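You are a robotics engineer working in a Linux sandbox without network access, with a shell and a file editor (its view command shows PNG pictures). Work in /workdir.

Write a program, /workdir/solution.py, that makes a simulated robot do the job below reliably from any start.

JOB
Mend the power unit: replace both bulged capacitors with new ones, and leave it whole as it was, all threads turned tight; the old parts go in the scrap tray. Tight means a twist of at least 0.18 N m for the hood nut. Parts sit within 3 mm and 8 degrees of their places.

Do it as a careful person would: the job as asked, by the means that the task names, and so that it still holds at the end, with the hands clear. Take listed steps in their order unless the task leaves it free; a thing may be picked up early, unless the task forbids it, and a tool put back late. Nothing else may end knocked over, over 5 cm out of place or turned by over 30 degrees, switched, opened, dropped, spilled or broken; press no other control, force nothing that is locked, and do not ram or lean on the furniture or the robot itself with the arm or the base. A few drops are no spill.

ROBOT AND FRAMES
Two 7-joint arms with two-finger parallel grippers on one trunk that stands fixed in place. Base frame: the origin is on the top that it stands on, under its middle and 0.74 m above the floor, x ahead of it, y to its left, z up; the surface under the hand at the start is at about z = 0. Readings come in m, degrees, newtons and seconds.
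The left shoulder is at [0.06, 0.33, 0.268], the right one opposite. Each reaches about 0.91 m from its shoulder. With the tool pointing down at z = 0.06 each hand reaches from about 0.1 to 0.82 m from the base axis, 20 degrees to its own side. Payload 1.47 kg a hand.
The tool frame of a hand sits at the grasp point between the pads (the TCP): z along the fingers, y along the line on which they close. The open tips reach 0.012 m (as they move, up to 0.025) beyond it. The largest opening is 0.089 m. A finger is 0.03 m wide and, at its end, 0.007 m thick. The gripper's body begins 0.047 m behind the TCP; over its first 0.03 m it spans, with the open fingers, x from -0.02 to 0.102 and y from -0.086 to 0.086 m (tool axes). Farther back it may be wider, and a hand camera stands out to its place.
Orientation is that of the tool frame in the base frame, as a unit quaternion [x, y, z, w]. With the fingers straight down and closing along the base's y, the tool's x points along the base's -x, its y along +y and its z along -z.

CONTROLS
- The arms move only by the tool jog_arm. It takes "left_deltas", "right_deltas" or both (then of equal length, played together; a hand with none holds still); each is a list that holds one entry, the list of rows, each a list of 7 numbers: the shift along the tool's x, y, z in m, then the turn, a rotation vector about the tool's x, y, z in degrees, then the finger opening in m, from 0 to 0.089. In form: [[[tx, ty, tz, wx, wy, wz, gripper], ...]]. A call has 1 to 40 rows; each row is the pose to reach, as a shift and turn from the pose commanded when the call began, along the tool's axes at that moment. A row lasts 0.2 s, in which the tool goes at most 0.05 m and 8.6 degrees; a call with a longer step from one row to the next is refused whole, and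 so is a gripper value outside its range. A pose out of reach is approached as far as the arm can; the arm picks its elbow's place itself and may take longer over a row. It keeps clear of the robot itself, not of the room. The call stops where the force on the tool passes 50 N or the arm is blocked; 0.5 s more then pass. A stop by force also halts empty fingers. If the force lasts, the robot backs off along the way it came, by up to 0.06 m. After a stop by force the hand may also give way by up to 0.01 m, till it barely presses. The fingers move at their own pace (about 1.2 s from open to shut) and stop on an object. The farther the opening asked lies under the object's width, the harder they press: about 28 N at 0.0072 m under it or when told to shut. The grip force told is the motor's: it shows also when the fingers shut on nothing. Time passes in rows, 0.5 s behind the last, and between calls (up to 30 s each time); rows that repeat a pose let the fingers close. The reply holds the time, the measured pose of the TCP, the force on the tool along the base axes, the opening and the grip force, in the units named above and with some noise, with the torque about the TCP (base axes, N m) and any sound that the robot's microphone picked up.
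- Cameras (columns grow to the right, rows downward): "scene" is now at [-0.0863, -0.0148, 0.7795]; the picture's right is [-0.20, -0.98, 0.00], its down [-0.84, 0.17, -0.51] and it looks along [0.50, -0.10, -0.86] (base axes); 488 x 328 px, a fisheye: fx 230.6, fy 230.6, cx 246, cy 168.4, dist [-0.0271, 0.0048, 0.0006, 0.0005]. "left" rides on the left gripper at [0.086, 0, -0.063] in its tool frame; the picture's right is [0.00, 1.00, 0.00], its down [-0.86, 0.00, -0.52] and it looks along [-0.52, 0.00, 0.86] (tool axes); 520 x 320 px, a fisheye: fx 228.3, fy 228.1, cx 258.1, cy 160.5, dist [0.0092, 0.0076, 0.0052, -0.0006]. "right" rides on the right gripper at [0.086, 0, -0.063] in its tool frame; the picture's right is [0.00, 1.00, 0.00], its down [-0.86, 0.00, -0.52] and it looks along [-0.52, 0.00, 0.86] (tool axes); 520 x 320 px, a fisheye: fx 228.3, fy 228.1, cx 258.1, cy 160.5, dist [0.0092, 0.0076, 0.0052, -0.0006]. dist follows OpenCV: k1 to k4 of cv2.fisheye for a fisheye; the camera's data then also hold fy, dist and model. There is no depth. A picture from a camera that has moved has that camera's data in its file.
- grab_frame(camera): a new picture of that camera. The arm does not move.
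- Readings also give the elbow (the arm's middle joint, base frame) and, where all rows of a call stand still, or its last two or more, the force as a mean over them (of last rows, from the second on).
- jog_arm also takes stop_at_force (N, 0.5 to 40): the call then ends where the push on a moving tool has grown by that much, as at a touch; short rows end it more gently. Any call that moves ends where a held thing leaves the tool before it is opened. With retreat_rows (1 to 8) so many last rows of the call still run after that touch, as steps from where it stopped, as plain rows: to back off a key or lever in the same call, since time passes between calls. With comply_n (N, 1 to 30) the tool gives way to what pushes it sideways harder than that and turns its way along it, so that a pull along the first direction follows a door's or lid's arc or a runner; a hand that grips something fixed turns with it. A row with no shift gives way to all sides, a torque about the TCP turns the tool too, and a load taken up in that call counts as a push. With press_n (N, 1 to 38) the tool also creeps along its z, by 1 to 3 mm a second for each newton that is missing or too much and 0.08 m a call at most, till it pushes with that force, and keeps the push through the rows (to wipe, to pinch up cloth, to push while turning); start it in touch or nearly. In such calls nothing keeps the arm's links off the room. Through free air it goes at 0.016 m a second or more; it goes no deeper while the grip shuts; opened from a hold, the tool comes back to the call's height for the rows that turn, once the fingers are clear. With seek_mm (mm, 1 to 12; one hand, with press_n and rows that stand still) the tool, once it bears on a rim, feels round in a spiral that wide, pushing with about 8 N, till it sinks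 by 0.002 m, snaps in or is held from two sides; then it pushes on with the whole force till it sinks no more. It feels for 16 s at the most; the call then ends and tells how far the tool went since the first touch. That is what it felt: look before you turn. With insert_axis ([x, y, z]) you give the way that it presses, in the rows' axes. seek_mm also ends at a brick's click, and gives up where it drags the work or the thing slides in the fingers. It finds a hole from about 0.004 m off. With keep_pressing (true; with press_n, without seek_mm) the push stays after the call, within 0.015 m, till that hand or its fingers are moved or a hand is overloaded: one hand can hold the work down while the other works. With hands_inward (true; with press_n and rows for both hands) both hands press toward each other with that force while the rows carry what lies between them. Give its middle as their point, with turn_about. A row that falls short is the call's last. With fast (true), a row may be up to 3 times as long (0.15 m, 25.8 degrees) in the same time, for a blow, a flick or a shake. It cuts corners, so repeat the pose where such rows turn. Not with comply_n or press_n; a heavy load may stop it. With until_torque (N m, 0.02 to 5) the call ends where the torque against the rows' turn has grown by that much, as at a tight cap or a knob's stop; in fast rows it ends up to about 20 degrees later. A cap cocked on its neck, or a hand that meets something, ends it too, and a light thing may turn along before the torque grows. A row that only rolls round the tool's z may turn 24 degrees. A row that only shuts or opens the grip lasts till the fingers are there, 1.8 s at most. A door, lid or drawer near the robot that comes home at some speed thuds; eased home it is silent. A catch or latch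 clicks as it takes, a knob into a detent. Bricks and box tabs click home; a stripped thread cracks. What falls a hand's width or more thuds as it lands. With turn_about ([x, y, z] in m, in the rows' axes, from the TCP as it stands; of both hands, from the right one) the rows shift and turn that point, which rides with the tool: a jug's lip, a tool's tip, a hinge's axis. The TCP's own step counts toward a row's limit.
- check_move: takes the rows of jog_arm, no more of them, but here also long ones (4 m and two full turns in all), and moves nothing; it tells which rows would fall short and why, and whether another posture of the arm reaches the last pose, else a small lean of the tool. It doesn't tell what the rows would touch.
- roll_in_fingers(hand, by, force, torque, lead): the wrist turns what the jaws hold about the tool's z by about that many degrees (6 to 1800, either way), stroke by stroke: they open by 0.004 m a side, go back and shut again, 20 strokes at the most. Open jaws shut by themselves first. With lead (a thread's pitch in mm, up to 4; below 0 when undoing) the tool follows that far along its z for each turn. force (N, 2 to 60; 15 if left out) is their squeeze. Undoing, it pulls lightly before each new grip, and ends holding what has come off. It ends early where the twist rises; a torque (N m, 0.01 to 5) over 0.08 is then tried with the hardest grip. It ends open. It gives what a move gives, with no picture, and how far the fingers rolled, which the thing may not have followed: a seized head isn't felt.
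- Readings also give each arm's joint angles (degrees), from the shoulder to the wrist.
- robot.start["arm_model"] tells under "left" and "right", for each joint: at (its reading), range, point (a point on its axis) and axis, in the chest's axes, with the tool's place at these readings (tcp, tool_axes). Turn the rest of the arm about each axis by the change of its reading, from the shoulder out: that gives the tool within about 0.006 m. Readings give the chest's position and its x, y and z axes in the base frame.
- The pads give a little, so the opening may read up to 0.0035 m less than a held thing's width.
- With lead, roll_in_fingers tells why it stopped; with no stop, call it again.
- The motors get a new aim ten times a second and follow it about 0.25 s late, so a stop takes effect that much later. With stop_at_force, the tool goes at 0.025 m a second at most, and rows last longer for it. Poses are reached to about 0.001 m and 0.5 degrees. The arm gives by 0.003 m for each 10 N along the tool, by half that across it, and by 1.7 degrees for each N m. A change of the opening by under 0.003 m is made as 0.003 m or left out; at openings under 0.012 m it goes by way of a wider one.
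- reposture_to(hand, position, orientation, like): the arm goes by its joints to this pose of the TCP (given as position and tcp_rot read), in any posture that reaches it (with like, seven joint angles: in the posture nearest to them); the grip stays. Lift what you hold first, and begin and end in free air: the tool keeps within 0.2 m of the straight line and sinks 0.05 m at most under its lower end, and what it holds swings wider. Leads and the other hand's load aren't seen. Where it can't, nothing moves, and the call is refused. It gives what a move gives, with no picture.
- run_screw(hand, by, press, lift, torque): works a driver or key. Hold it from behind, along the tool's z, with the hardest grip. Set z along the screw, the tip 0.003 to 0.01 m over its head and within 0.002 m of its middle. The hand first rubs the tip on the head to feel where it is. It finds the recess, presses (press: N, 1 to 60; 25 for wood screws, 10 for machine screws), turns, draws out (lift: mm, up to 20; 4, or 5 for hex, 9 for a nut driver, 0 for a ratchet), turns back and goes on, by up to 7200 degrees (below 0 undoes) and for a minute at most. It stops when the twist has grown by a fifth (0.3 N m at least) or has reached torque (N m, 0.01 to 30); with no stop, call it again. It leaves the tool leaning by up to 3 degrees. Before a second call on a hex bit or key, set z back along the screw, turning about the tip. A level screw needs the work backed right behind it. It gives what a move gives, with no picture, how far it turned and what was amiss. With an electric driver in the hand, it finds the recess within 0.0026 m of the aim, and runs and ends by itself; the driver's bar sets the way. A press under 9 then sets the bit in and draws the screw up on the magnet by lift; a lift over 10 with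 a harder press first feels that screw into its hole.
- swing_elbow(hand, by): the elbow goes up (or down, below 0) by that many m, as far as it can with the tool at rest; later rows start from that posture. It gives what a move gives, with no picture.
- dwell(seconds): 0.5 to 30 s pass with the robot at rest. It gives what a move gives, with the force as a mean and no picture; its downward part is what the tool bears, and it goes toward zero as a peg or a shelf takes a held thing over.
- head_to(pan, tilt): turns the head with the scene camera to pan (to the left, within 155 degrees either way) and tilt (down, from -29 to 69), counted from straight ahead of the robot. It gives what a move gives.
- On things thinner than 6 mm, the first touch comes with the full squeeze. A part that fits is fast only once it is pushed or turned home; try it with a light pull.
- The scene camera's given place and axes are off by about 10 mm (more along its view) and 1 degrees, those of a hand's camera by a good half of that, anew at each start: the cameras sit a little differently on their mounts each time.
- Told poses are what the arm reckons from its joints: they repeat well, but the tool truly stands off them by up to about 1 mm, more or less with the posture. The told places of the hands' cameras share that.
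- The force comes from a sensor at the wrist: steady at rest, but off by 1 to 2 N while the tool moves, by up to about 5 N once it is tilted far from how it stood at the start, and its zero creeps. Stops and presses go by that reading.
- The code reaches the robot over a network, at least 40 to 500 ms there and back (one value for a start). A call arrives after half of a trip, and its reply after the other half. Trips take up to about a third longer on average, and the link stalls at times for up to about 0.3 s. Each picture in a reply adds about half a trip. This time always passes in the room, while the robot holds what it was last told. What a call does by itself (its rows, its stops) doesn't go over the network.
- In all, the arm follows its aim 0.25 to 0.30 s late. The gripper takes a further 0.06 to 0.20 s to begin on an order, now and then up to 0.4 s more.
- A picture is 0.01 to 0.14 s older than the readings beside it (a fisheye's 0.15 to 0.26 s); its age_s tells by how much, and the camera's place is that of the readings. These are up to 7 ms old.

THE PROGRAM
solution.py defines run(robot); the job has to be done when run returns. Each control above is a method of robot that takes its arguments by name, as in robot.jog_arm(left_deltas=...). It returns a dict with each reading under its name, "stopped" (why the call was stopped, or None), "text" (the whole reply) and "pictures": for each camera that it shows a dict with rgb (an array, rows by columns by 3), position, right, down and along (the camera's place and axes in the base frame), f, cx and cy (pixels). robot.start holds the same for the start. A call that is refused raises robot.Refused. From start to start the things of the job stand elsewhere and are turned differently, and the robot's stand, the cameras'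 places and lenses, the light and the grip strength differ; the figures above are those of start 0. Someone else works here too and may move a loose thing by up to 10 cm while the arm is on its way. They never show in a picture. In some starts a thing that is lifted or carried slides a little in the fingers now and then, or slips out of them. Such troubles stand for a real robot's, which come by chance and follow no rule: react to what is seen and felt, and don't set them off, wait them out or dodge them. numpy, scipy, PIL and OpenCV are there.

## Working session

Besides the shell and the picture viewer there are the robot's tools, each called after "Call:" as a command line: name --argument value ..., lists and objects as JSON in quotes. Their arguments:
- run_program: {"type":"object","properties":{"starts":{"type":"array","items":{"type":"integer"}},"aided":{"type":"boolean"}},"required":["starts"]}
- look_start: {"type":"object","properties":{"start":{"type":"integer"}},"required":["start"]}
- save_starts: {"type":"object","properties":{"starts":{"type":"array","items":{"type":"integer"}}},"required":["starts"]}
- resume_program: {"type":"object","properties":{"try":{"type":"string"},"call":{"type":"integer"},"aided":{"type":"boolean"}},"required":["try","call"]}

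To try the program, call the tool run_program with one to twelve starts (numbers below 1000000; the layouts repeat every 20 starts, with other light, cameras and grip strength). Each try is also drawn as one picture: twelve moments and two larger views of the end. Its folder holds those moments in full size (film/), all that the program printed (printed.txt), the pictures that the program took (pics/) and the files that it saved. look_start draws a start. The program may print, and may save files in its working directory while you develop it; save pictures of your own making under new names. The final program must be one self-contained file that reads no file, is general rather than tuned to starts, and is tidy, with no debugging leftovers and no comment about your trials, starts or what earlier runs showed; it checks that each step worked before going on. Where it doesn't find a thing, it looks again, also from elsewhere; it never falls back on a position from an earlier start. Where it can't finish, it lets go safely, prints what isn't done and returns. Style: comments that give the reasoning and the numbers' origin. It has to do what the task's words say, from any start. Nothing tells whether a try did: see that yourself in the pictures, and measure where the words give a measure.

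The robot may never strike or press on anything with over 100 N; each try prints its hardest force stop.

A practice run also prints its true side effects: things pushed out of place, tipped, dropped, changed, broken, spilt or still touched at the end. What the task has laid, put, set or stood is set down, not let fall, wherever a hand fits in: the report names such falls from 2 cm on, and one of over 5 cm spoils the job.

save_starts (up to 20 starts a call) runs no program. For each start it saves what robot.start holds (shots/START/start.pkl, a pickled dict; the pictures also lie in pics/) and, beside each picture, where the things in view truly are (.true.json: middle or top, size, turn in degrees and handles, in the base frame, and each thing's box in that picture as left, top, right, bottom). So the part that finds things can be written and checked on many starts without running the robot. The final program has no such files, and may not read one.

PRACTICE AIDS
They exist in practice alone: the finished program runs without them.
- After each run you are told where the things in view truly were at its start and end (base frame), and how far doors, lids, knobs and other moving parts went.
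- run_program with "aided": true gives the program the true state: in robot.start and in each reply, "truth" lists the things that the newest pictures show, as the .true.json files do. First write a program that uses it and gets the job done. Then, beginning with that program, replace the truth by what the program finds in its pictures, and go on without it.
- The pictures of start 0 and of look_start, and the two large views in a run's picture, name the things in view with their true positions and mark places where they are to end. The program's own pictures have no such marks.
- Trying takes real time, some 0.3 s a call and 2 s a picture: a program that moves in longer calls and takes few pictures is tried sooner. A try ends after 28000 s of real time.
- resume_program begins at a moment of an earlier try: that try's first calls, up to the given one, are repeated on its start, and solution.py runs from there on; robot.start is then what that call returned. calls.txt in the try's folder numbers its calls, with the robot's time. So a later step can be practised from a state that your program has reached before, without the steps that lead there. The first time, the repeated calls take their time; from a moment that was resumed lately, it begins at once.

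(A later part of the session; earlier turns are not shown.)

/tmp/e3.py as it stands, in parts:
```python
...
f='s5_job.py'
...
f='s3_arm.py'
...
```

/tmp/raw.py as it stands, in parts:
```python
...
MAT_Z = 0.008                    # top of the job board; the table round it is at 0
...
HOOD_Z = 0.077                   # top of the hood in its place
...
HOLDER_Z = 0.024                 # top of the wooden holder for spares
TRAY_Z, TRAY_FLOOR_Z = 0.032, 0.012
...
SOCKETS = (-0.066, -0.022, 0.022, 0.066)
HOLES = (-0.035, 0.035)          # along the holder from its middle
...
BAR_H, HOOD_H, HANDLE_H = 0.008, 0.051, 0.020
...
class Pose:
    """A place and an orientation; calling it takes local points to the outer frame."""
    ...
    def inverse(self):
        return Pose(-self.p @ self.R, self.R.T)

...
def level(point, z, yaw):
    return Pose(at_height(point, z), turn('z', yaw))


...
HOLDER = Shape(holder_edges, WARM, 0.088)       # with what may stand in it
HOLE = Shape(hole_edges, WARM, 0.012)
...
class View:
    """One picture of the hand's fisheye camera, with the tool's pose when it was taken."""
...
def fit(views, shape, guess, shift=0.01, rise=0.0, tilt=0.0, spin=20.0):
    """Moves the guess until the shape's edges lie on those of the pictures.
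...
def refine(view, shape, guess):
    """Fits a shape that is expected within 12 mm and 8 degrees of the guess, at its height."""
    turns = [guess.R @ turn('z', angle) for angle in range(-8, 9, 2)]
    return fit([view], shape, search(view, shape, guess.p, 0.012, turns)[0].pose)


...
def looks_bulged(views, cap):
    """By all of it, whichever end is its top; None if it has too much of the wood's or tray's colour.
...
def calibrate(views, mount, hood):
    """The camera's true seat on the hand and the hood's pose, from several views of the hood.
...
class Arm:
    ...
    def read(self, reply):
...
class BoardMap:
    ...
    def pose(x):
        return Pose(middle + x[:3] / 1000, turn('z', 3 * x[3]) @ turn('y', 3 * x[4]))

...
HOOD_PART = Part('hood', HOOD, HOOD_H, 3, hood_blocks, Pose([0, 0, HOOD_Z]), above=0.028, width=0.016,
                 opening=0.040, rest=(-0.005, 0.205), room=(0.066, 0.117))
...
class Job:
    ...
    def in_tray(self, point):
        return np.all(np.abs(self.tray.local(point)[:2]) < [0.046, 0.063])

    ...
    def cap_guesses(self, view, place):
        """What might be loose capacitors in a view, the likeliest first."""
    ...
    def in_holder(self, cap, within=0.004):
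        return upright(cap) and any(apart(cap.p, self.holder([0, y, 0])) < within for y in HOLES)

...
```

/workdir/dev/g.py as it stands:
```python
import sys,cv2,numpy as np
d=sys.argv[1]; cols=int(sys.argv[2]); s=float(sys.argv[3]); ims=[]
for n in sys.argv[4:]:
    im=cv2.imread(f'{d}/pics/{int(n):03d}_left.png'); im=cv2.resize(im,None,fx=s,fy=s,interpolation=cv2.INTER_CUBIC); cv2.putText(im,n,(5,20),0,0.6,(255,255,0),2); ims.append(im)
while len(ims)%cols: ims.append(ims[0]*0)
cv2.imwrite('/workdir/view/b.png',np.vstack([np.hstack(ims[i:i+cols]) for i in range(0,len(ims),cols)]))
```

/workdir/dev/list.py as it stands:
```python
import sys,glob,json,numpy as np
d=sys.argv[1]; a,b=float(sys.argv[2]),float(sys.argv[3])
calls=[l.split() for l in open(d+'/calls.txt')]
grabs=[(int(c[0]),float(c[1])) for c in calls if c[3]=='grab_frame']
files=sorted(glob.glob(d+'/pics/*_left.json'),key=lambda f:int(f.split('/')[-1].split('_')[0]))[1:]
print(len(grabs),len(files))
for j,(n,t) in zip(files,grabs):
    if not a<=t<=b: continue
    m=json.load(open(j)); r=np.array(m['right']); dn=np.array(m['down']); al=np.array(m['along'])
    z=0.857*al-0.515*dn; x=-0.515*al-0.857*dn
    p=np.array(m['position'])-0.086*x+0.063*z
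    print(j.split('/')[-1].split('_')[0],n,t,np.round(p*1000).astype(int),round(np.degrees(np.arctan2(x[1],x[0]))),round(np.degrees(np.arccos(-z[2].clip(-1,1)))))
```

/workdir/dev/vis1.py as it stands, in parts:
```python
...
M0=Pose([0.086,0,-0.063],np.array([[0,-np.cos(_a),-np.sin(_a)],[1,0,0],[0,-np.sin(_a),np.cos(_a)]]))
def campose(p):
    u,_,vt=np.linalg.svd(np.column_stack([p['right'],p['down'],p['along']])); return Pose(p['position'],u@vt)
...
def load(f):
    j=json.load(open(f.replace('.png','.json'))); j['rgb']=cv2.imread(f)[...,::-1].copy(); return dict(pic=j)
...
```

View /workdir/view/b.png

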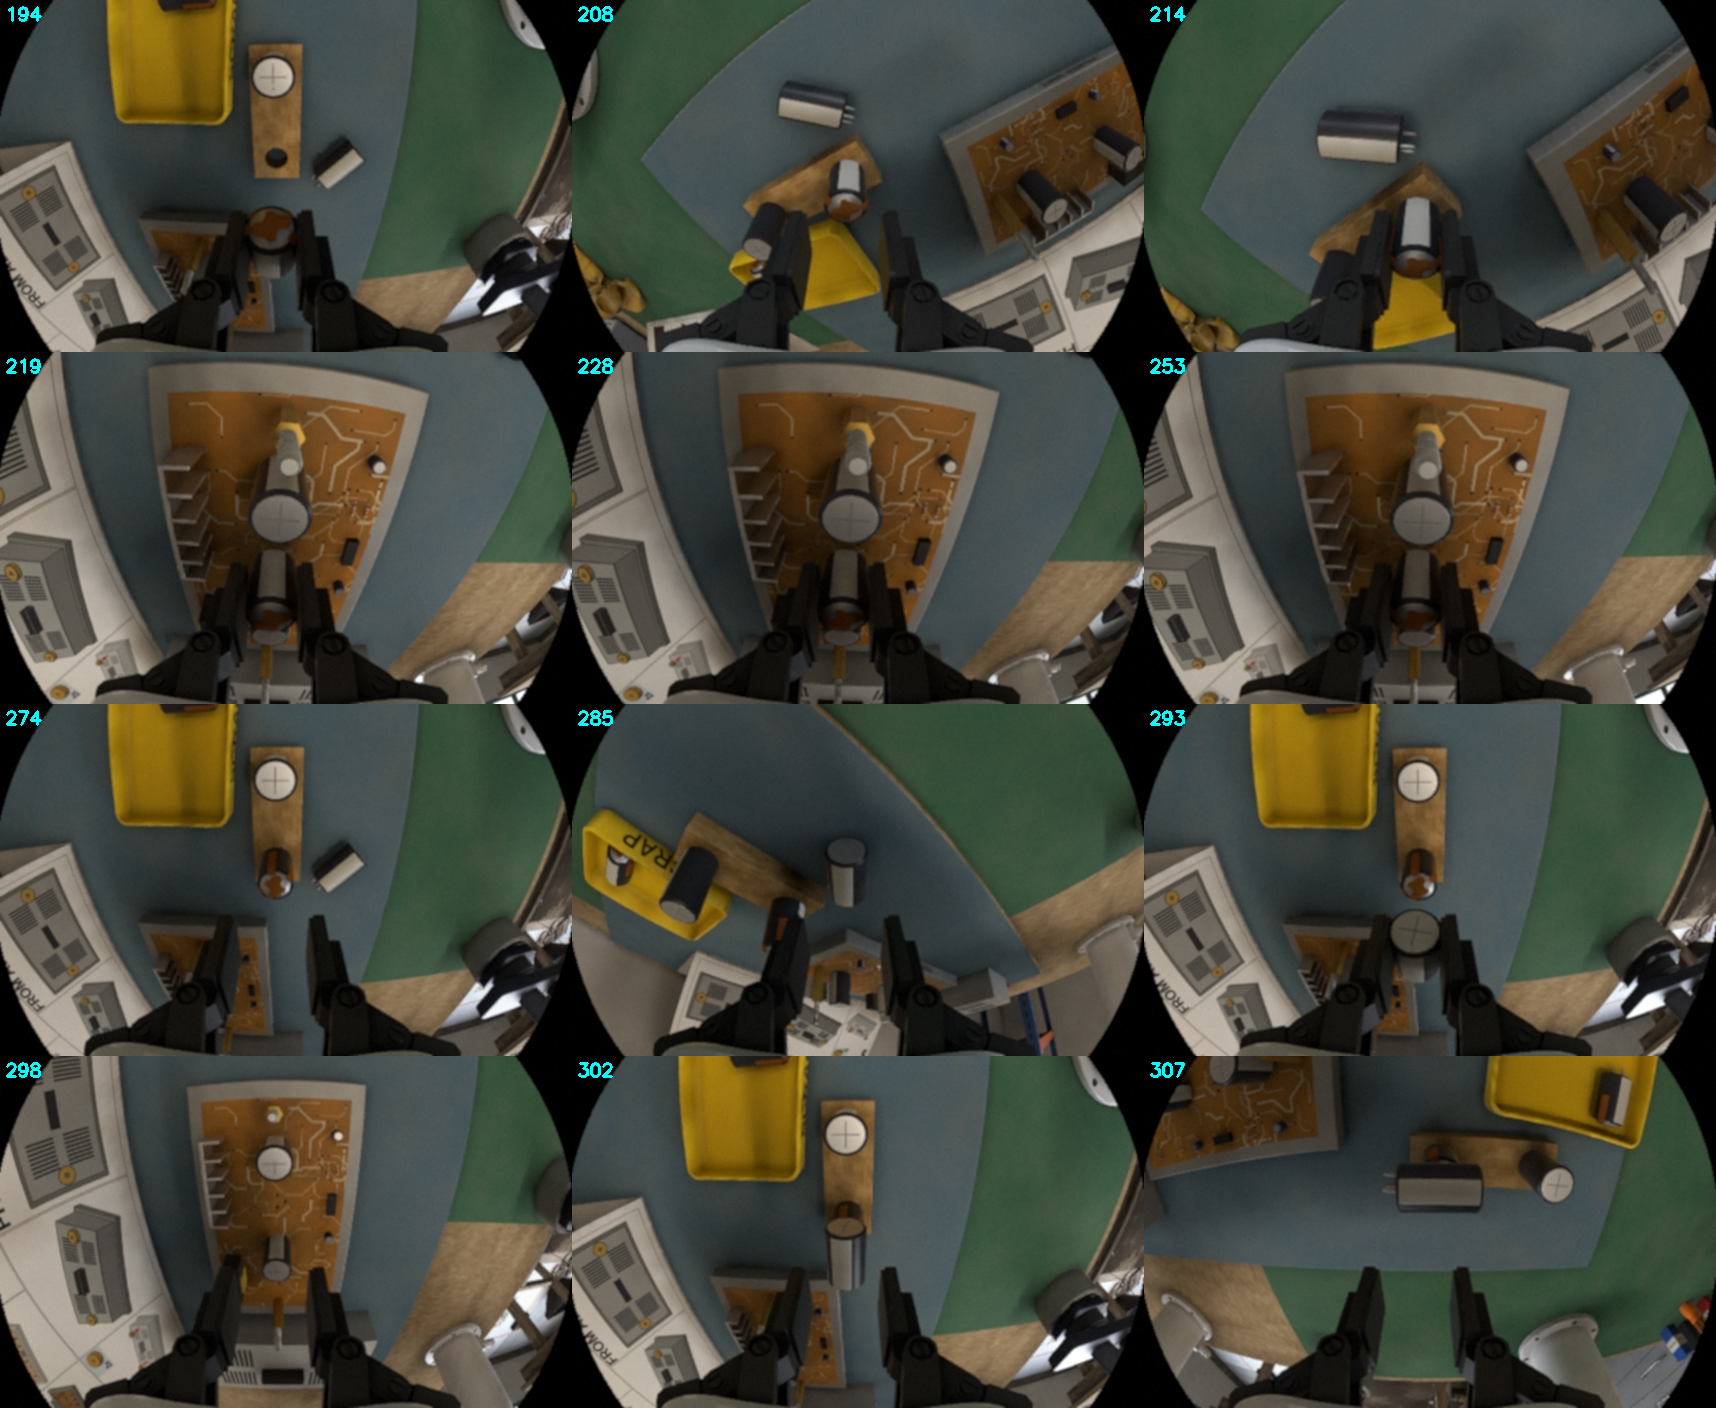

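```bash
cd /workdir; python3 dev/list.py runs/037_start221 270 385; grep -n "def looks_bulged" -A32 src/s2_vision.py; grep -n "def stained" -A22 src/s2_vision.py; grep -n "def in_tray" -A6 src/s5_job.py
```

```text
430 430
130 101 271.6 [347   5 151] 0 1
132 103 275.1 [ 401 -212  136] -90 1
136 106 279.4 [401  27 108] -90 1
144 114 292.0 [ 400 -222  136] -90 1
153 121 307.6 [ 399 -221  136] -90 1
156 124 312.2 [401 115 109] -90 1
165 132 325.3 [ 399 -222  136] -90 1
172 139 340.8 [ 399 -222  136] -90 1
175 141 343.4 [401  28 156] -90 1
177 143 346.0 [ 399 -222  136] -90 1
179 145 347.9 [ 321 -143  136] -90 1
181 147 357.0 [ 350 -212  126] 0 1
183 149 360.6 [ 398 -165  127] -90 1
188 153 373.7 [ 385 -216   93] 177 20
194 159 383.5 [ 321 -143  136] -90 1
427:def looks_bulged(views, cap):
428-    """By all of it, whichever end is its top; None if it has too much of the wood's or tray's colour.
429-
430-    A bulged one is brown by 0.09 to 0.35, a new one by 0.02 at most."""
431-    side = np.vstack([circle(CAP_R, z) for z in np.linspace(-0.018, 0.018, 13)])
432-    ends = np.vstack([circle(radius, end * CAP_H / 2) for radius in (0.004, 0.008) for end in (-1, 1)])
433-    normals = np.vstack([side * [1, 1, 0] / CAP_R, np.sign(ends * [0, 0, 1])])
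434-    warm, brown = warm_shares(views, cap(np.vstack([side, ends])), normals @ cap.R.T)
435-    bulged = bool(brown > 0.05)
436-    return bulged if warm < (0.5 if bulged else 0.25) else None
437-
438-
439-def stripe_heading(views, cap):
440-    """Which way a standing capacitor's stripe faces; if no view shows it, away from them all."""
441-    ring = circle(CAP_R, 0, count=120)
442-    skin = cap.p + ring + np.linspace(-0.012, 0.012, 5)[:, None, None] * cap.R[:, 2]
443-    votes = np.zeros(len(ring))
444-    for view in views:
445-        sight = view.eye.p - skin
446-        facing = view.shows(skin) & ((sight * ring).sum(-1) > 0.15 * CAP_R * np.linalg.norm(sight, axis=-1))
447-        if facing.any():
448-            # The stripe is over twice as bright as the body, which is most of what is seen.
449-            bright = view.colours(skin).min(-1)
450-            votes += (facing * np.clip(bright / (np.percentile(bright[facing], 25) + 5) - 1.5, -0.5, 0.5)).sum(0)
451-    angles = heading(ring.T)
452-    gaps = np.abs(wrap(angles[:, None] - angles))
453-    return angles[np.argmax(((gaps < STRIPE) + 0.02 * (1 - gaps / 180)) @ votes)]
454-
455-
456-def covered(view, place, half_x, half_y):
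457-    """Share of a rectangle on the tray's floor where something hides its yellow."""
458-    red, green, blue = view.colours(place(lattice(half_x, half_y))).T
459-    return np.mean(np.minimum(red, 1.25 * green) < 2 * blue + 8)
421:def stained(views, cap):
422-    """Share of a capacitor's top that is stained from leaking: 0.6 if it is bulged, else none."""
423-    top = np.vstack([circle(radius, CAP_H / 2) for radius in (0.003, 0.005, 0.007, 0.0085)])
424-    return warm_shares(views, cap(top), cap.R[:, 2])[0]
425-
426-
427-def looks_bulged(views, cap):
428-    """By all of it, whichever end is its top; None if it has too much of the wood's or tray's colour.
429-
430-    A bulged one is brown by 0.09 to 0.35, a new one by 0.02 at most."""
431-    side = np.vstack([circle(CAP_R, z) for z in np.linspace(-0.018, 0.018, 13)])
432-    ends = np.vstack([circle(radius, end * CAP_H / 2) for radius in (0.004, 0.008) for end in (-1, 1)])
433-    normals = np.vstack([side * [1, 1, 0] / CAP_R, np.sign(ends * [0, 0, 1])])
434-    warm, brown = warm_shares(views, cap(np.vstack([side, ends])), normals @ cap.R.T)
435-    bulged = bool(brown > 0.05)
436-    return bulged if warm < (0.5 if bulged else 0.25) else None
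437-
438-
439-def stripe_heading(views, cap):
440-    """Which way a standing capacitor's stripe faces; if no view shows it, away from them all."""
441-    ring = circle(CAP_R, 0, count=120)
442-    skin = cap.p + ring + np.linspace(-0.012, 0.012, 5)[:, None, None] * cap.R[:, 2]
443-    votes = np.zeros(len(ring))
140:    def in_tray(self, point):
141-        return np.all(np.abs(self.tray.local(point)[:2]) < [0.046, 0.063])
142-
143-    def floors(self, point, margin):
144-        """Heights that a thing within margin of the point can rest on."""
145-        heights, hood = [], self.loose.get(HOOD_PART.name)
146-        if not self.over_unit(point, -margin):
```

```bash
cd /workdir; python3 dev/g.py runs/037_start221 2 1.6 177 179 181 183 188 194; grep -n "def warm_shares" -A22 src/s2_vision.py; cat dev/vis1.py | head -60
```

```text
407:def warm_shares(views, points, normals):
408-    """Of a surface, where it faces an eye: the share that has a warm colour, and that is brown.
409-
410-    Light from the wood or the tray warms pale things too, but leaves more green in them."""
411-    seen = []
412-    for view in views:
413-        sight = view.eye.p - points
414-        facing = (sight * normals).sum(1) > 0.4 * np.linalg.norm(sight, axis=1)
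415-        seen.append(view.colours(points)[facing & view.shows(points)])
416-    red, green, blue = np.vstack(seen).T
417-    warm = red > 1.8 * blue + 8
418-    return np.array([warm.sum(), (warm & (green < 0.66 * red)).sum()]) / max(len(warm), 1)
419-
420-
421-def stained(views, cap):
422-    """Share of a capacitor's top that is stained from leaking: 0.6 if it is bulged, else none."""
423-    top = np.vstack([circle(radius, CAP_H / 2) for radius in (0.003, 0.005, 0.007, 0.0085)])
424-    return warm_shares(views, cap(top), cap.R[:, 2])[0]
425-
426-
427-def looks_bulged(views, cap):
428-    """By all of it, whichever end is its top; None if it has too much of the wood's or tray's colour.
429-
import pickle, glob, json, time, sys
exec(open('/workdir/src/s1_base.py').read()); exec(open('/workdir/src/s2_vision.py').read())
def save(name, im): cv2.imwrite('/workdir/view/'+name+'.png', np.clip(im,0,255).astype(np.uint8)[...,::-1])
def shots(d): return [pickle.load(open(f,'rb')) for f in sorted(glob.glob(f'/workdir/runs/{d}/shot_*.pkl'))]
_a=np.arctan2(0.5175,0.8557)
M0=Pose([0.086,0,-0.063],np.array([[0,-np.cos(_a),-np.sin(_a)],[1,0,0],[0,-np.sin(_a),np.cos(_a)]]))
def campose(p):
    u,_,vt=np.linalg.svd(np.column_stack([p['right'],p['down'],p['along']])); return Pose(p['position'],u@vt)
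def mkview(s,mount=M0):
    t=campose(s['pic'])@M0.inverse()
    if 'p' in s: t.p=np.array(s['p'])
    return View(s['pic'],t,mount,0.089)
def load(f):
    j=json.load(open(f.replace('.png','.json'))); j['rgb']=cv2.imread(f)[...,::-1].copy(); return dict(pic=j)
def draw(view,shape,pose,sc=4,half=50,im=None,size=None):
    c=view.pixels(pose.p); 
    if size: sc=size/(2*half)
    Mx=np.array([[-sc,0,sc*(half+c[0])],[0,-sc,sc*(half+c[1])]])
    n=int(2*half*sc)
    im=cv2.warpAffine(255*(view.rgb/255)**0.7,Mx,(n,n),flags=cv2.INTER_CUBIC)
    im=np.clip(im,0,255).astype(np.uint8)
    for a,b in view.pixels(pose(shape.edges(pose.local(view.eye.p))))@Mx[:,:2].T+Mx[:,2]:
        m=(a+b)/2; cv2.circle(im,tuple(int(v*16) for v in m),16,(0,255,0),-1,cv2.LINE_AA,4)
    return im
def grid(ims,cols):
    h=max(i.shape[0] for i in ims); w=max(i.shape[1] for i in ims)
    ims=[np.pad(i,((0,h-i.shape[0]),(0,w-i.shape[1]),(0,0))) for i in ims]; ims+=[ims[0]*0]*(-len(ims)%cols)
    return np.vstack([np.hstack(ims[i:i+cols]) for i in range(0,len(ims),cols)])
def tr(s,name): return [t for t in s['truth'] if t['name']==name and 'centre' in t]
for _f in ('s3_arm','s4_hand','s5_job'): exec(open(f'/workdir/src/{_f}.py').read())
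np.set_printoptions(suppress=True, linewidth=200, precision=2)
def runviews(run):
    vs=pickle.load(open(f'/workdir/runs/{run}/views.pkl','rb'))
    fs=sorted(glob.glob(f'/workdir/runs/{run}/pics/*_left.png'),key=lambda f:int(f.split('/')[-1].split('_')[0]))
    fs=[f for f in fs if not f.endswith('/000_left.png')]
    pics=[load(f)['pic'] for f in fs]
    out={}; k=0
    for v in vs:
        t=Pose(*v['tool']); e=t(M0.p)
        while k<len(pics) and np.linalg.norm(np.array(pics[k]['position'])-e)>0.009: k+=1
        if k>=len(pics): break
        w=View(pics[k],t,Pose(*v['mount']),v['w']); w.truth=v['truth']; w.unit=v['unit'] and Pose(*v['unit']); w.file=fs[k]; w.w=v['w']; out[v['n']]=w; k+=1
    return out
def fakejob(v,hood_on=True):
    j=Job.__new__(Job); j.unit=v.unit; j.site=v.unit; j.loose={} if hood_on else {"hood":Pose()}; j.mount=v.tool.inverse()@v.eye; j.tray=j.holder=None; j.filled=set(SOCKETS); j.note=lambda *a:print('   *',*a); return j
import re
def notes(run, key):
    """(n of last picture, line) for notes starting with key"""
    n=0; out=[]
    for l in open(f'/workdir/runs/{run}/log.txt'):
        m=re.match(r'\s*\[(\d+)\] t=\S+ pic',l)
        if m: n=int(m.group(1))
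        if l.startswith(key): out.append((n,l.strip()))
    return out
def step_views(run,k):
    on=False; out=[]
    for l in open(f'/workdir/runs/{run}/log.txt'):
        if l.startswith('== '): on=l.split()[1]==str(k)
        m=re.match(r'\s*\[(\d+)\] t=\S+ pic',l)
        if m and on: out.append(int(m.group(1)))
```

View /workdir/view/b.png

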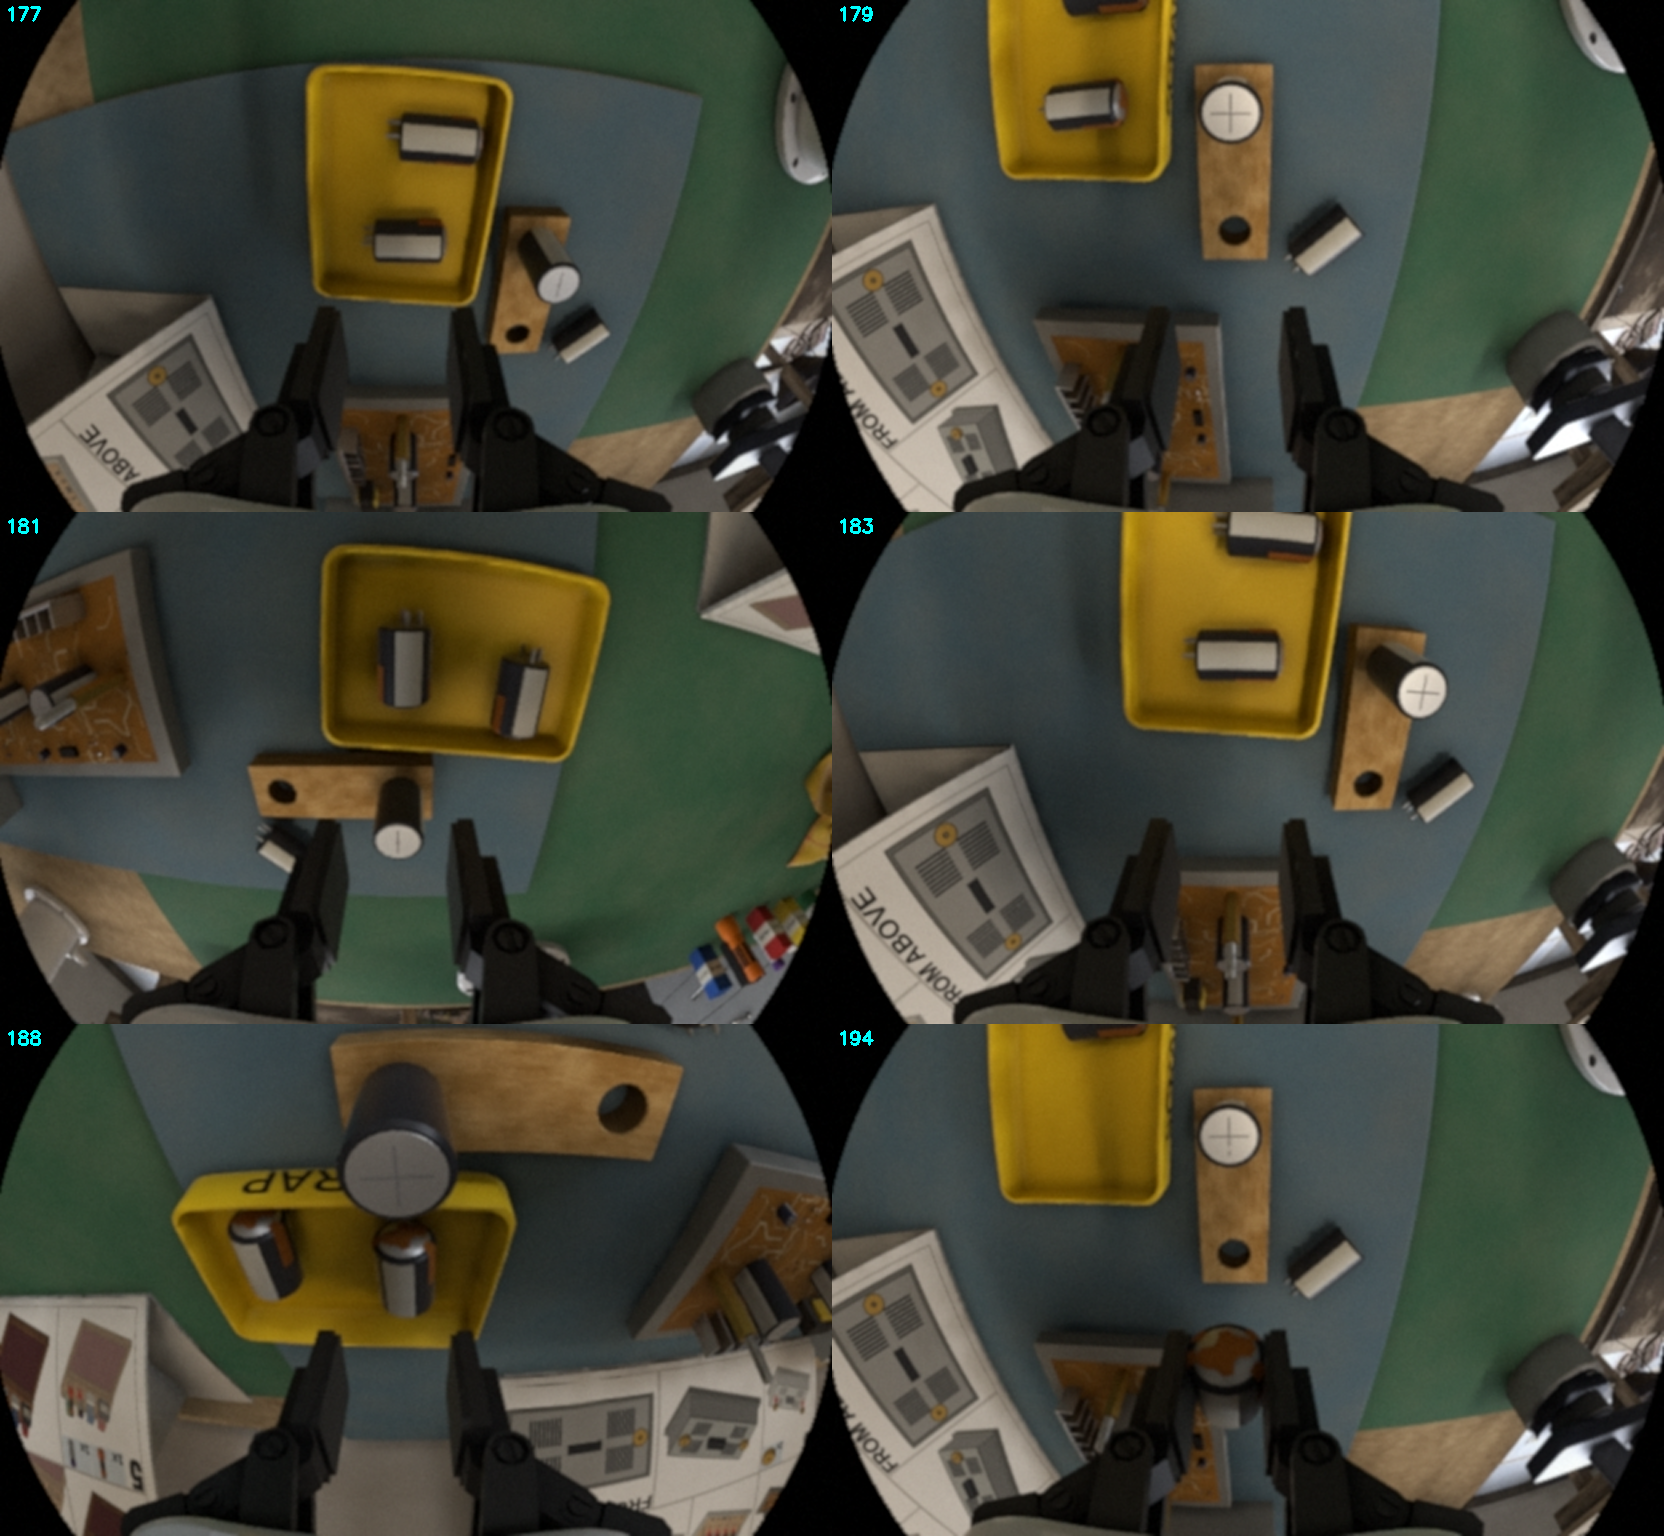

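```bash
cd /workdir; sed -n 1,236p src/s5_job.py
```

```text
# ---------------------------------------------------------------------------- the job

class Part(NamedTuple):
    """A thing that is looked for.  The fields from blocks on are for those that come off the unit."""
    name: str
    shape: Shape
    height: float                # of its top over what it lies on
    step: int                    # between the yaws that a search tries
    blocks: Callable = None      # the room that it takes in a given pose
    seat: Pose = None            # of its top, in the unit's frame
    above: float = None          # of the grasp point over its top
    width: float = None          # between the shut fingers
    opening: float = None        # of the fingers as they come down round it
    rest: tuple = None           # where it waits, on the free left of the mat
    room: tuple = None           # half the size that it needs there
    asides: tuple = (0,)         # of the grasp point towards the camera, the usual one first


NUTS = [Part(name, NUT, NUT_H, 180, nut_blocks, Pose([0, stud, HOOD_Z + NUT_H]), above=0.0145, width=2 * NUT_R,
             opening=0.040, rest=(x, 0.296), room=(0.03, 0.03), asides=(0, 0.008, -0.008))
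        for name, stud, x in zip(('left nut', 'right nut'), STUDS, (-0.055, 0.045))]
HOOD_PART = Part('hood', HOOD, HOOD_H, 3, hood_blocks, Pose([0, 0, HOOD_Z]), above=0.028, width=0.016,
                 opening=0.040, rest=(-0.005, 0.205), room=(0.066, 0.117))
# Gripped 18 mm off its middle, the bar has its near end in the picture.
BAR_PART = Part('clamp bar', BAR, BAR_H, 2, bar_blocks, Pose([0, 0, BAR_Z]), above=0.0187, width=0.016,
                opening=0.032, rest=(-0.005, 0.336), room=(0.016, 0.11),
                asides=(0.018, 0, 0.035, -0.018, 0.05, -0.035, -0.05, 0.07, -0.07))
TRAY_PART = Part('tray', TRAY, TRAY_Z - MAT_Z, 5)
HOLDER_PART = Part('holder', HOLDER, HOLDER_Z - MAT_Z, 5)

TRAVEL_Z = 0.135                 # keeps the fingertips 13 mm over the handle, the highest thing
THREAD = 0.006                   # length over which a nut engages
SEATED = 0.0025                  # a load this near its seat's height is home
STROKE = 270.0                   # of the wrist, when it turns a nut
TIGHT = 0.24                     # N m read at the wrist: the 0.18 asked for, and thrice the reading's noise
LEANING_YAWS = (150, 135, 120, 105)          # leaning far, the hand must point away from the trunk
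CAP_ABOVE = 0.022                # grasp point over a standing capacitor's middle
# With its stripe up, to either side, or down.  The stripe's edge is easily taken for the body's,
# so each group is searched by itself.
LYING_GROUPS = [[lying(towards, roll) for towards in range(0, 180, 10) for roll in rolls]
                for rolls in ((0, 25, -25), (50, 72, 95), (-50, -72, -95), (180,))]
STANDING_TURNS = [turn('z', yaw) for yaw in range(0, 360, 15)]
UPENDED_TURNS = [R @ turn('x', 180) for R in STANDING_TURNS]


def slope(part):
    """Of its axis from the upright, whichever end is up."""
    return np.degrees(np.arcsin(min(part.slant, 1)))


def stands(part):
    """On either end."""
    return slope(part) < 45


def upright(part):
    return part.R[2, 2] > 0.7


class Job:
    def __init__(self, robot):
        self.robot, self.arm = robot, Arm(robot, 'left')
        self.told_mount = self.arm.pose.inverse() @ camera_pose(robot.start['pictures']['left'])
        self.mount, self.offset = self.told_mount, Pose()
        self.unit = None         # level pose at table height; y runs along the row of sockets
        self.site = None         # where the unit first stood; the mat and the leaflet go by this
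        self.hood_seat = HOOD_PART.seat                                 # in the unit's frame
        self.filled, self.bulged = set(SOCKETS), []
        self.tray = self.holder = None
        self.scrapped = 0.0      # share of the tray's floor that was covered at the last count
        self.loose = {}          # last known pose of each part that is off its seat, by name
        self.load = self.held = None                                    # name, and pose in the tool's frame
        self.haven = None        # (point, yaw) where the load can be put back
        self.moves = []          # (place, move) of what has been tried since the last grip

    # ------------------------------------------------------------------------ looking

    def view_of(self, picture):
        tool = self.offset.inverse() @ camera_pose(picture) @ self.told_mount.inverse()
        return View(picture, tool, self.mount, self.arm.width)

    def look(self):
        return self.view_of(self.robot.grab_frame(camera='left')['pictures']['left'])

    def travel(self, goal, opening=None, over=TRAVEL_Z, exact=False):
        """Up, across at a safe height, and down to the goal."""
        here, route = self.arm.aim, []
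        if here.p[2] < over - 0.002:
            route.append(here._replace(p=at_height(here.p, over)))
        across = [at_height(end.p, max(over, end.p[2])) for end in (here, goal)]
        if self.site and apart(*across) > 0.12:
            # A turning hand needs 0.07 m of room in front of the leaflet.
            for end, stance in zip(across, (here, goal)):
                if self.site.local(end)[0] > LEAFLET_X - 0.07:
                    route.append(stance._replace(p=self.site([0.05, *self.site.local(end)[1:]])))
        route.append(goal._replace(p=across[1]))
        if goal.p[2] > over - 0.012:
            self.arm.go(*route, goal, opening=opening, exact=exact)
        else:
            self.arm.go(*route, opening=opening)
            self.arm.descend(goal, exact)

    def look_at(self, point, yaw=None, z=TRAVEL_Z, size=0.0):
        """A picture with the point nearly under the camera, clear of the fingers and their shade.

        The picture ends just behind the camera, so a thing of some size is put further forward."""
        yaw = self.side_yaw(point) if yaw is None else yaw
        height = z + 0.063 - point[2]
        ahead = turn('z', yaw) @ [0.086 - max(0.22 * height, size - 0.2 * height), 0, 0]
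        with suppress(FellShort):                                       # a picture from nearby serves too
            self.travel(Stance(self.within_reach(at_height(point, z) + ahead), yaw))
        return self.look()

    def side_yaw(self, point):
        """Camera towards the robot's right, as for all work in the unit, or as near that as it goes."""
        return self.arm.easy_yaw(point, self.site.yaw + 90, spread=120)

    def within_reach(self, point):
        """The nearest place where the left hand can point down, clear of leaflet and right arm."""
        x, y, z = self.site.local(point)
        if x > 0.08 and abs(y) < 0.33:
            point = self.site([0.08, y, z])
        for shoulder, least, most in ((SHOULDERS['right'], 0.18, np.inf), (SHOULDERS['left'], 0.23, 0.68)):
            out = (point - shoulder) * [1, 1, 0]
            point = point + out * (np.clip(np.linalg.norm(out), least, most) / np.linalg.norm(out) - 1)
        return point

    def places_round(self, near):
        """Where to look for a thing that is not just where it was expected, the nearest first."""
        grid = [self.site([x, y, near[2]]) for x in (-0.02, -0.16) for y in np.arange(-0.45, 0.46, 0.15)]
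        places = [near + self.site.R @ [0, y, 0] for y in (0, -0.1, 0.1)] + sorted(grid, key=lambda p: apart(p, near))
        return [place for place in places if apart(self.within_reach(place), place) < 0.1]

    def over_unit(self, point, margin=0.006):
        return np.all(np.abs(self.unit.local(point)[:2]) < np.add([0.069, 0.122], margin))

    def on_mat(self, point, margin):
        return np.all(np.abs(self.site.local(point)[:2]) < np.add([MAT_FRONT, MAT_SIDE], margin))

    def in_tray(self, point):
        return np.all(np.abs(self.tray.local(point)[:2]) < [0.046, 0.063])

    def floors(self, point, margin):
        """Heights that a thing within margin of the point can rest on."""
        heights, hood = [], self.loose.get(HOOD_PART.name)
        if not self.over_unit(point, -margin):
            heights += [MAT_Z] if self.on_mat(point, -margin) else [MAT_Z, 0.0]
        if self.over_unit(point, margin):
            heights += [BOARD_Z, BOARD_Z + CAP_H] if hood else [HOOD_Z]
        if hood and over(point, hood_blocks(hood), margin):
            heights += [MAT_Z + HOOD_H]
        return heights

    def at_rest(self, part, pose):
        """Where a part that was let go ends up.  Beside the unit it lies flat, or a nut on its rim.

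        The hand's height is not to be trusted for that: the part may have slid in the fingers."""
        if self.over_unit(pose.p):
            return pose
        floor = min(self.floors(pose.p, 0), key=lambda z: abs(z + part.height - pose.p[2]))
        R = turn('z', pose.yaw) if stands(pose) else lying(heading(pose.R[:, 2]))
        return Pose(at_height(pose.p, floor + part.height), R)

    def known_pose(self, part):
        return self.loose.get(part.name) or self.unit @ part.seat

    def seated(self, part, pose):
        """A nut counts as soon as it is on its stud."""
        offset = self.unit.local(pose.p) - part.seat.p
        if part.shape is NUT:
            return np.hypot(*offset[:2]) < 0.005 and abs(offset[2] - THREAD / 2) < 0.007 and slope(pose) < 15
        return np.linalg.norm(offset) < 0.003 and abs(wrap(pose.yaw - self.unit.yaw, 180)) < 2

    def lies_clear(self, part, pose):
        """Flat beside the unit.  A nut may also be on its rim, but needs room all round."""
        if self.over_unit(pose.p) or pose.p[2] > MAT_Z + part.height + 0.004:
            return False
        if part.shape is NUT:
            return not 12 < slope(pose) < 75 and not over(pose.p, self.blocks(part.name), 0.03)
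        return slope(pose) < 5

    def astray(self, part, pose):
        """Of a part that comes off the unit: whether it is neither on its seat nor laid down."""
        return bool(part.seat) and not self.seated(part, pose) and not self.lies_clear(part, pose)

    def close_look(self, part, guess):
        """The match for a part within about a centimetre of the guess, and a view of it."""
        shape, z = part.shape, max(TRAVEL_Z, guess.p[2] + 0.09)
        view = self.look_at(guess.p, z=z, size=shape.size)
        match = refine(view, shape, guess)
        if match.quality < 0.85:
            match = preferring(match, fit([view], shape, match.pose, rise=0.01, tilt=8))
        if shape in (NUT, BAR) and match.quality > 0.5 and (match.quality < 0.85 or self.astray(part, match.pose)):
            # It may lie up on something, which takes two views to tell.
            yaw = self.grip_yaws(part, match.pose)[0]
            left = turn('z', yaw)[:, 1]
            views = [self.look_at(match.pose.p + y * left, yaw, z, shape.size) for y in (0.035, -0.035)]
            match, view = fit(views, shape, match.pose), views[0]
            if match.quality < 0.85:
                match = preferring(match, aslant(views, shape, match.pose))
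            self.note('two views')
        self.note('locate', part.name, match.quality, match.pose.p * 1000, match.pose.yaw, match.pose.R[:, 2])
        return match, view

    def guesses_near(self, part, place):
        """What might be the part in a view of the place, the likeliest first."""
        view = self.look_at(place, z=0.16 + part.height, size=0.08)
        turns = [turn('z', yaw) for yaw in range(0, 180, part.step)]
        turns += [lying(towards) for towards in range(0, 360, 15) if part.shape is NUT]
        guesses = []
        for floor in self.floors(place, 0.15):
            poses = [match.pose for match in scan(view, part.shape, at_height(place, floor + part.height), 0.15, turns)]
            poses = [pose for pose in poses if floor in self.floors(pose.p, part.shape.size)]
            guesses += [fit([view], part.shape, pose, tilt=0 if stands(pose) else 5) for pose in poses[:3]]
        return by_quality(guesses)

    def locate(self, part, expected):
        """Finds a part where it is expected, else round there; returns its pose and a close view.

        Other things may match by up to 0.7, so the search goes on till a clear find or to its end."""
        twins = [self.known_pose(nut) for nut in NUTS if part.shape is NUT and nut is not part]

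        def wanted(match, quality):
            if part is HOLDER_PART and apart(match.pose.p, expected.p) < 0.002:
                quality -= 0.2                                          # it is as it was, though spares hide much of it
            return match.quality > quality and all(apart(match.pose.p, twin.p) > 0.02 for twin in twins)

        first = self.at_rest(part, expected)
        if part is HOOD_PART and self.astray(part, expected):           # seen from well above its raised end
            first = hood_aslant(self.look_at(expected.p, z=0.24, size=PATCHES.size), expected).pose
        finds = [self.close_look(part, first)]
        for place in [] if wanted(finds[0][0], 0.7 if stands(expected) else 0.62) else self.places_round(expected.p):
            for guess in [match for match in self.guesses_near(part, place) if wanted(match, 0.5)][:2]:
                if not any(wanted(match, 0.75) or np.linalg.norm(match.pose.p - guess.pose.p) < 0.004
                           for match, _ in finds):
                    finds.append(self.close_look(part, guess.pose))
```

```bash
cd /workdir; grep -n "def told_seat" -A16 src/s2_vision.py; grep -n "def camera_pose" -A6 src/s2_vision.py;  grep -n "^class View" -A62 src/s2_vision.py
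```

```text
476:def told_seat(tools, cameras):
477-    """Where the told camera sits on the told tool, and the offset between the two kinds of reading.
478-
479-    The offset, about 1 mm, stays put in the base frame; so turning the hand tells the two apart."""
480-    terms = np.vstack([np.hstack([tool.R, np.eye(3, 2)]) for tool in tools])
481-    gaps = np.concatenate([camera.p - tool.p for tool, camera in zip(tools, cameras)])
482-    x = np.linalg.lstsq(terms, gaps, rcond=None)[0]
483-    R = Rotation.from_matrix([tool.R.T @ camera.R for tool, camera in zip(tools, cameras)]).mean().as_matrix()
484-    return Pose(x[:3], R), Pose([*x[3:], 0])
485-
486-
487-def calibrate(views, mount, hood):
488-    """The camera's true seat on the hand and the hood's pose, from several views of the hood.
489-
490-    The told seat is off by some millimetres, more than a pin's or a stud's play.  The hood's
491-    vents make a sharp pattern, and only the true seat lets all views agree on where it is."""
492-    marks = rectangle(0.05, 0.085, 0)
471:def camera_pose(picture):
472-    u, _, vt = np.linalg.svd(np.column_stack([picture['right'], picture['down'], picture['along']]))
473-    return Pose(picture['position'], u @ vt)
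474-
475-
476-def told_seat(tools, cameras):
477-    """Where the told camera sits on the told tool, and the offset between the two kinds of reading.
195:class View:
196-    """One picture of the hand's fisheye camera, with the tool's pose when it was taken."""
197-
198-    def __init__(self, picture, tool, mount, opening):
199-        self.lens, self.rgb = picture, picture['rgb'].astype(np.float32)
200-        self.tool, self.eye, self.opening = tool, tool @ mount, opening
201-        self.gradients = {}
202-
203-    def pixels(self, points):
204-        ray = self.eye.local(points)
205-        radius = np.hypot(ray[..., 0], ray[..., 1]) + 1e-12
206-        angle = np.arctan2(radius, ray[..., 2])
207-        scale = angle * np.polyval([*self.lens['dist'][::-1], 1], angle ** 2) / radius
208-        return ray[..., :2] * scale[..., None] * [self.lens['f'], self.lens['fy']] + [self.lens['cx'], self.lens['cy']]
209-
210-    def shows(self, points):
211-        """Which points are in the picture and not behind a finger."""
212-        pixels = self.pixels(points)
213-        seen = np.all((pixels > 4) & (pixels < np.subtract(self.rgb.shape[1::-1], 5)), -1)
214-        eye = self.tool.local(self.eye.p)
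215-        sight = self.tool.local(points) - eye
216-        for x in (0.015, 0.005, -0.005, -0.015):                        # slices through the fingers
217-            share = (x - eye[0]) / np.minimum(sight[..., 0], -1e-9)
218-            beside = np.abs(eye[1] + share * sight[..., 1]) - self.opening / 2
219-            up = REACH_OF_TIPS - eye[2] - share * sight[..., 2]
220-            seen &= (share > 1) | (up < -0.002) | (beside < -0.001) | (beside > finger_thickness(up, x) + 0.002)
221-        return seen
222-
223-    def colours(self, points):
224-        return sample(self.rgb, self.pixels(points))
225-
226-    def gradient(self, tone):
227-        if tone not in self.gradients:
228-            self.gradients[tone] = slopes(self.rgb, tone)
229-        return self.gradients[tone]
230-
231-    def coarse(self):
232-        """At a quarter of the size, so that a search is quicker and a fit reaches further."""
233-        lens = {**self.lens, **{key: self.lens[key] / 4 for key in ('f', 'fy')},
234-                **{key: (self.lens[key] - 1.5) / 4 for key in ('cx', 'cy')},
235-                'rgb': cv2.resize(self.rgb, None, fx=0.25, fy=0.25, interpolation=cv2.INTER_AREA)}
236-        return View(lens, self.tool, self.tool.inverse() @ self.eye, self.opening)
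237-
238-    def plan(self, centre, half, step):
239-        """The level plane through centre as seen from above: x to the right, y upward."""
240-        offsets = np.arange(-half, half + 1) * step
241-        x, y = np.meshgrid(offsets, -offsets)
242-        return self.colours(centre + np.dstack([x, y, 0 * x]))
243-
244-
245-def left_normals(ends):
246-    """Normals, as long as the pieces, of pieces given in picture coordinates (rows downward)."""
247-    run = ends[:, 1] - ends[:, 0]
248-    return np.column_stack([run[:, 1], -run[:, 0]])
249-
250-
251-def search(view, shape, centre, reach, turns):
252-    """Slides the shape's edges over the level plane through centre, in each of the turns.
253-
254-    Returns the placements within reach of centre that beat their neighbours, best first."""
255-    height = view.eye.p[2] - centre[2]
256-    step = np.linalg.norm(view.eye.p - centre) / view.lens['f']         # about one pixel
257-    half, slide = int(shape.size / step), int(reach / step) + 1
```

```bash
cd /workdir; cat > dev/off.py <<'E'
# offline views of a run without logs
exec(open('/workdir/dev/vis1.py').read())
def offline(run,hood_xy):
    fs=sorted(glob.glob(f'/workdir/runs/{run}/pics/*_left.png'),key=lambda f:int(f.split('/')[-1].split('_')[0]))[1:]
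    P={int(f.split('/')[-1].split('_')[0]):f for f in fs}
    def mk(n,mount,w=0.036):
        p=load(P[n])['pic']; return View(p,campose(p)@M0.inverse(),mount,w)
    ks=sorted(P)[1:6]
    v0=mk(sorted(P)[0],M0,0.089)
    mount,hood,mis=calibrate([mk(k,M0,0.089) for k in ks],M0,level(np.array([*hood_xy,HOOD_Z]),HOOD_Z,0))
    print('calib',mis,hood.p)
    j=Job.__new__(Job); j.unit=j.site=level(hood.p,0,hood.yaw); j.loose={'hood':j.unit@level(HOOD_PART.rest,MAT_Z+HOOD_H,90)}; j.mount=mount; j.tray=j.holder=None; j.filled=set(SOCKETS); j.note=lambda *a:None
    return j,(lambda n,w=0.036: mk(n,mount,w))
E
cat > /tmp/t.py <<'E'
exec(open('/workdir/dev/off.py').read())
j,V=offline('037_start221',(0.399,0.05))
j.tray=level(np.array([0.397,-0.24,TRAY_Z]),TRAY_Z,-5); j.holder=level(np.array([0.319,-0.175,HOLDER_Z]),HOLDER_Z,0)
v=V(179); m=refine(v,HOLDER,j.holder); print(m.quality,m.pose.p,m.pose.yaw); j.holder=level(m.pose.p,HOLDER_Z,m.pose.yaw)
for n in (179,274,277,302,320,366):
  v=V(n)
  for g in j.cap_guesses(v,j.holder.p):
    print(n,round(g.quality,2),round(g.evidence),g.pose.p*1000,g.pose.R[:,2],looks_bulged([v],g.pose),j.in_holder(g.pose,0.008),j.in_tray(g.pose.p))
  print('holes',[fit([v],HOLE,j.holder@Pose([0,y,0])).quality for y in HOLES])
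v=V(293);print('holes',[fit([v],HOLE,j.holder@Pose([0,y,0])).quality for y in HOLES])
E
python3 /tmp/t.py
```

```text
calib 0.24509994430119322 [0.4  0.05 0.08]
0.7775838657140992 [ 0.32 -0.18  0.02] -0.0012231027942319211
179 0.81 101 [ 397.91 -212.81   15.71] [ 0.99 -0.02  0.14] False False True
179 0.67 62 [ 268.24 -132.68   19.55] [0.7  0.71 0.04] False False False
179 0.75 35 [ 372.   -196.33   20.66] [ 0.09  1.   -0.01] None False True
179 0.48 10 [ 290.52 -155.86   28.91] [-0.06 -0.08 -1.  ] False False False
179 0.45 7 [ 341.01 -204.46   19.78] [-0.02  1.    0.  ] False False False
holes [np.float64(0.1625540331524624), np.float64(0.9792972206284789)]
274 0.69 68 [ 268.57 -132.83   19.62] [0.71 0.71 0.03] False False False
274 0.71 64 [ 321.46 -143.57   45.22] [-0.01 -0.05  1.  ] None True False
274 0.49 19 [ 349.91 -198.24   20.75] [ 0.14  0.99 -0.  ] None False False
274 0.55 14 [ 336.55 -226.11   28.04] [-0.02 -0.01 -1.  ] None False False
274 0.53 13 [ 352.27 -170.1    20.82] [-0.  1.  0.] False False False
274 0.5 12 [ 290.79 -155.93   29.7 ] [-0.07 -0.03 -1.  ] False False False
holes [np.float64(-0.30468449430045225), np.float64(0.05430694539199965)]
277 0.86 97 [ 268.49 -133.31   19.91] [ 0.69  0.72 -0.  ] False False False
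277 0.76 66 [ 321.59 -142.58   44.44] [-0.01 -0.02  1.  ] None True False
277 0.49 17 [ 351.83 -191.08   19.81] [0.07 0.99 0.09] None False False
277 0.51 12 [412.23 -83.56  20.46] [ 1.   -0.01  0.02] False False False
277 0.52 11 [ 291.92 -146.49   28.16] [-0.05 -0.11 -0.99] False False False
277 0.47 6 [ 423.75 -192.05   27.94] [-0.07  0.07 -1.  ] None False True
holes [np.float64(0.16964618518360208), np.float64(0.02580808878127491)]
302 0.53 27 [ 327.98 -105.28   23.11] [0.01 1.   0.02] False False False
302 0.68 26 [ 323.53 -141.39   18.43] [-0.3   0.95  0.06] None False False
302 0.51 19 [ 350.06 -197.63   21.  ] [ 0.12  0.99 -0.08] None False False
302 0.51 11 [ 336.59 -226.32   27.85] [ 0.   -0.02 -1.  ] None False False
holes [np.float64(0.1450174872587576), np.float64(0.4080611052031172)]
320 0.74 80 [ 325.71 -130.37   26.64] [0.01 1.   0.1 ] False False False
320 0.46 30 [ 321.14 -211.75   45.13] [0.   0.07 1.  ] False True False
320 0.52 13 [413.57 -84.4   21.69] [1.   0.01 0.  ] False False False
320 0.47 7 [ 352.36 -190.47   20.52] [-0.  1.  0.] None False False
320 0.47 6 [336.97 -97.03  28.04] [ 0.01 -0.   -1.  ] False False False
holes [np.float64(0.1074555121692244), np.float64(0.20205721777433755)]
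366 0.57 34 [328.35 -94.69  23.75] [0.01 1.   0.05] False False False
366 0.69 27 [ 323.9  -142.86   19.79] [-0.29  0.95  0.07] None False False
holes [np.float64(0.9828368862251576), np.float64(0.49584643453564353)]
holes [np.float64(0.1670836960426967), np.float64(0.060188737179999764)]
```

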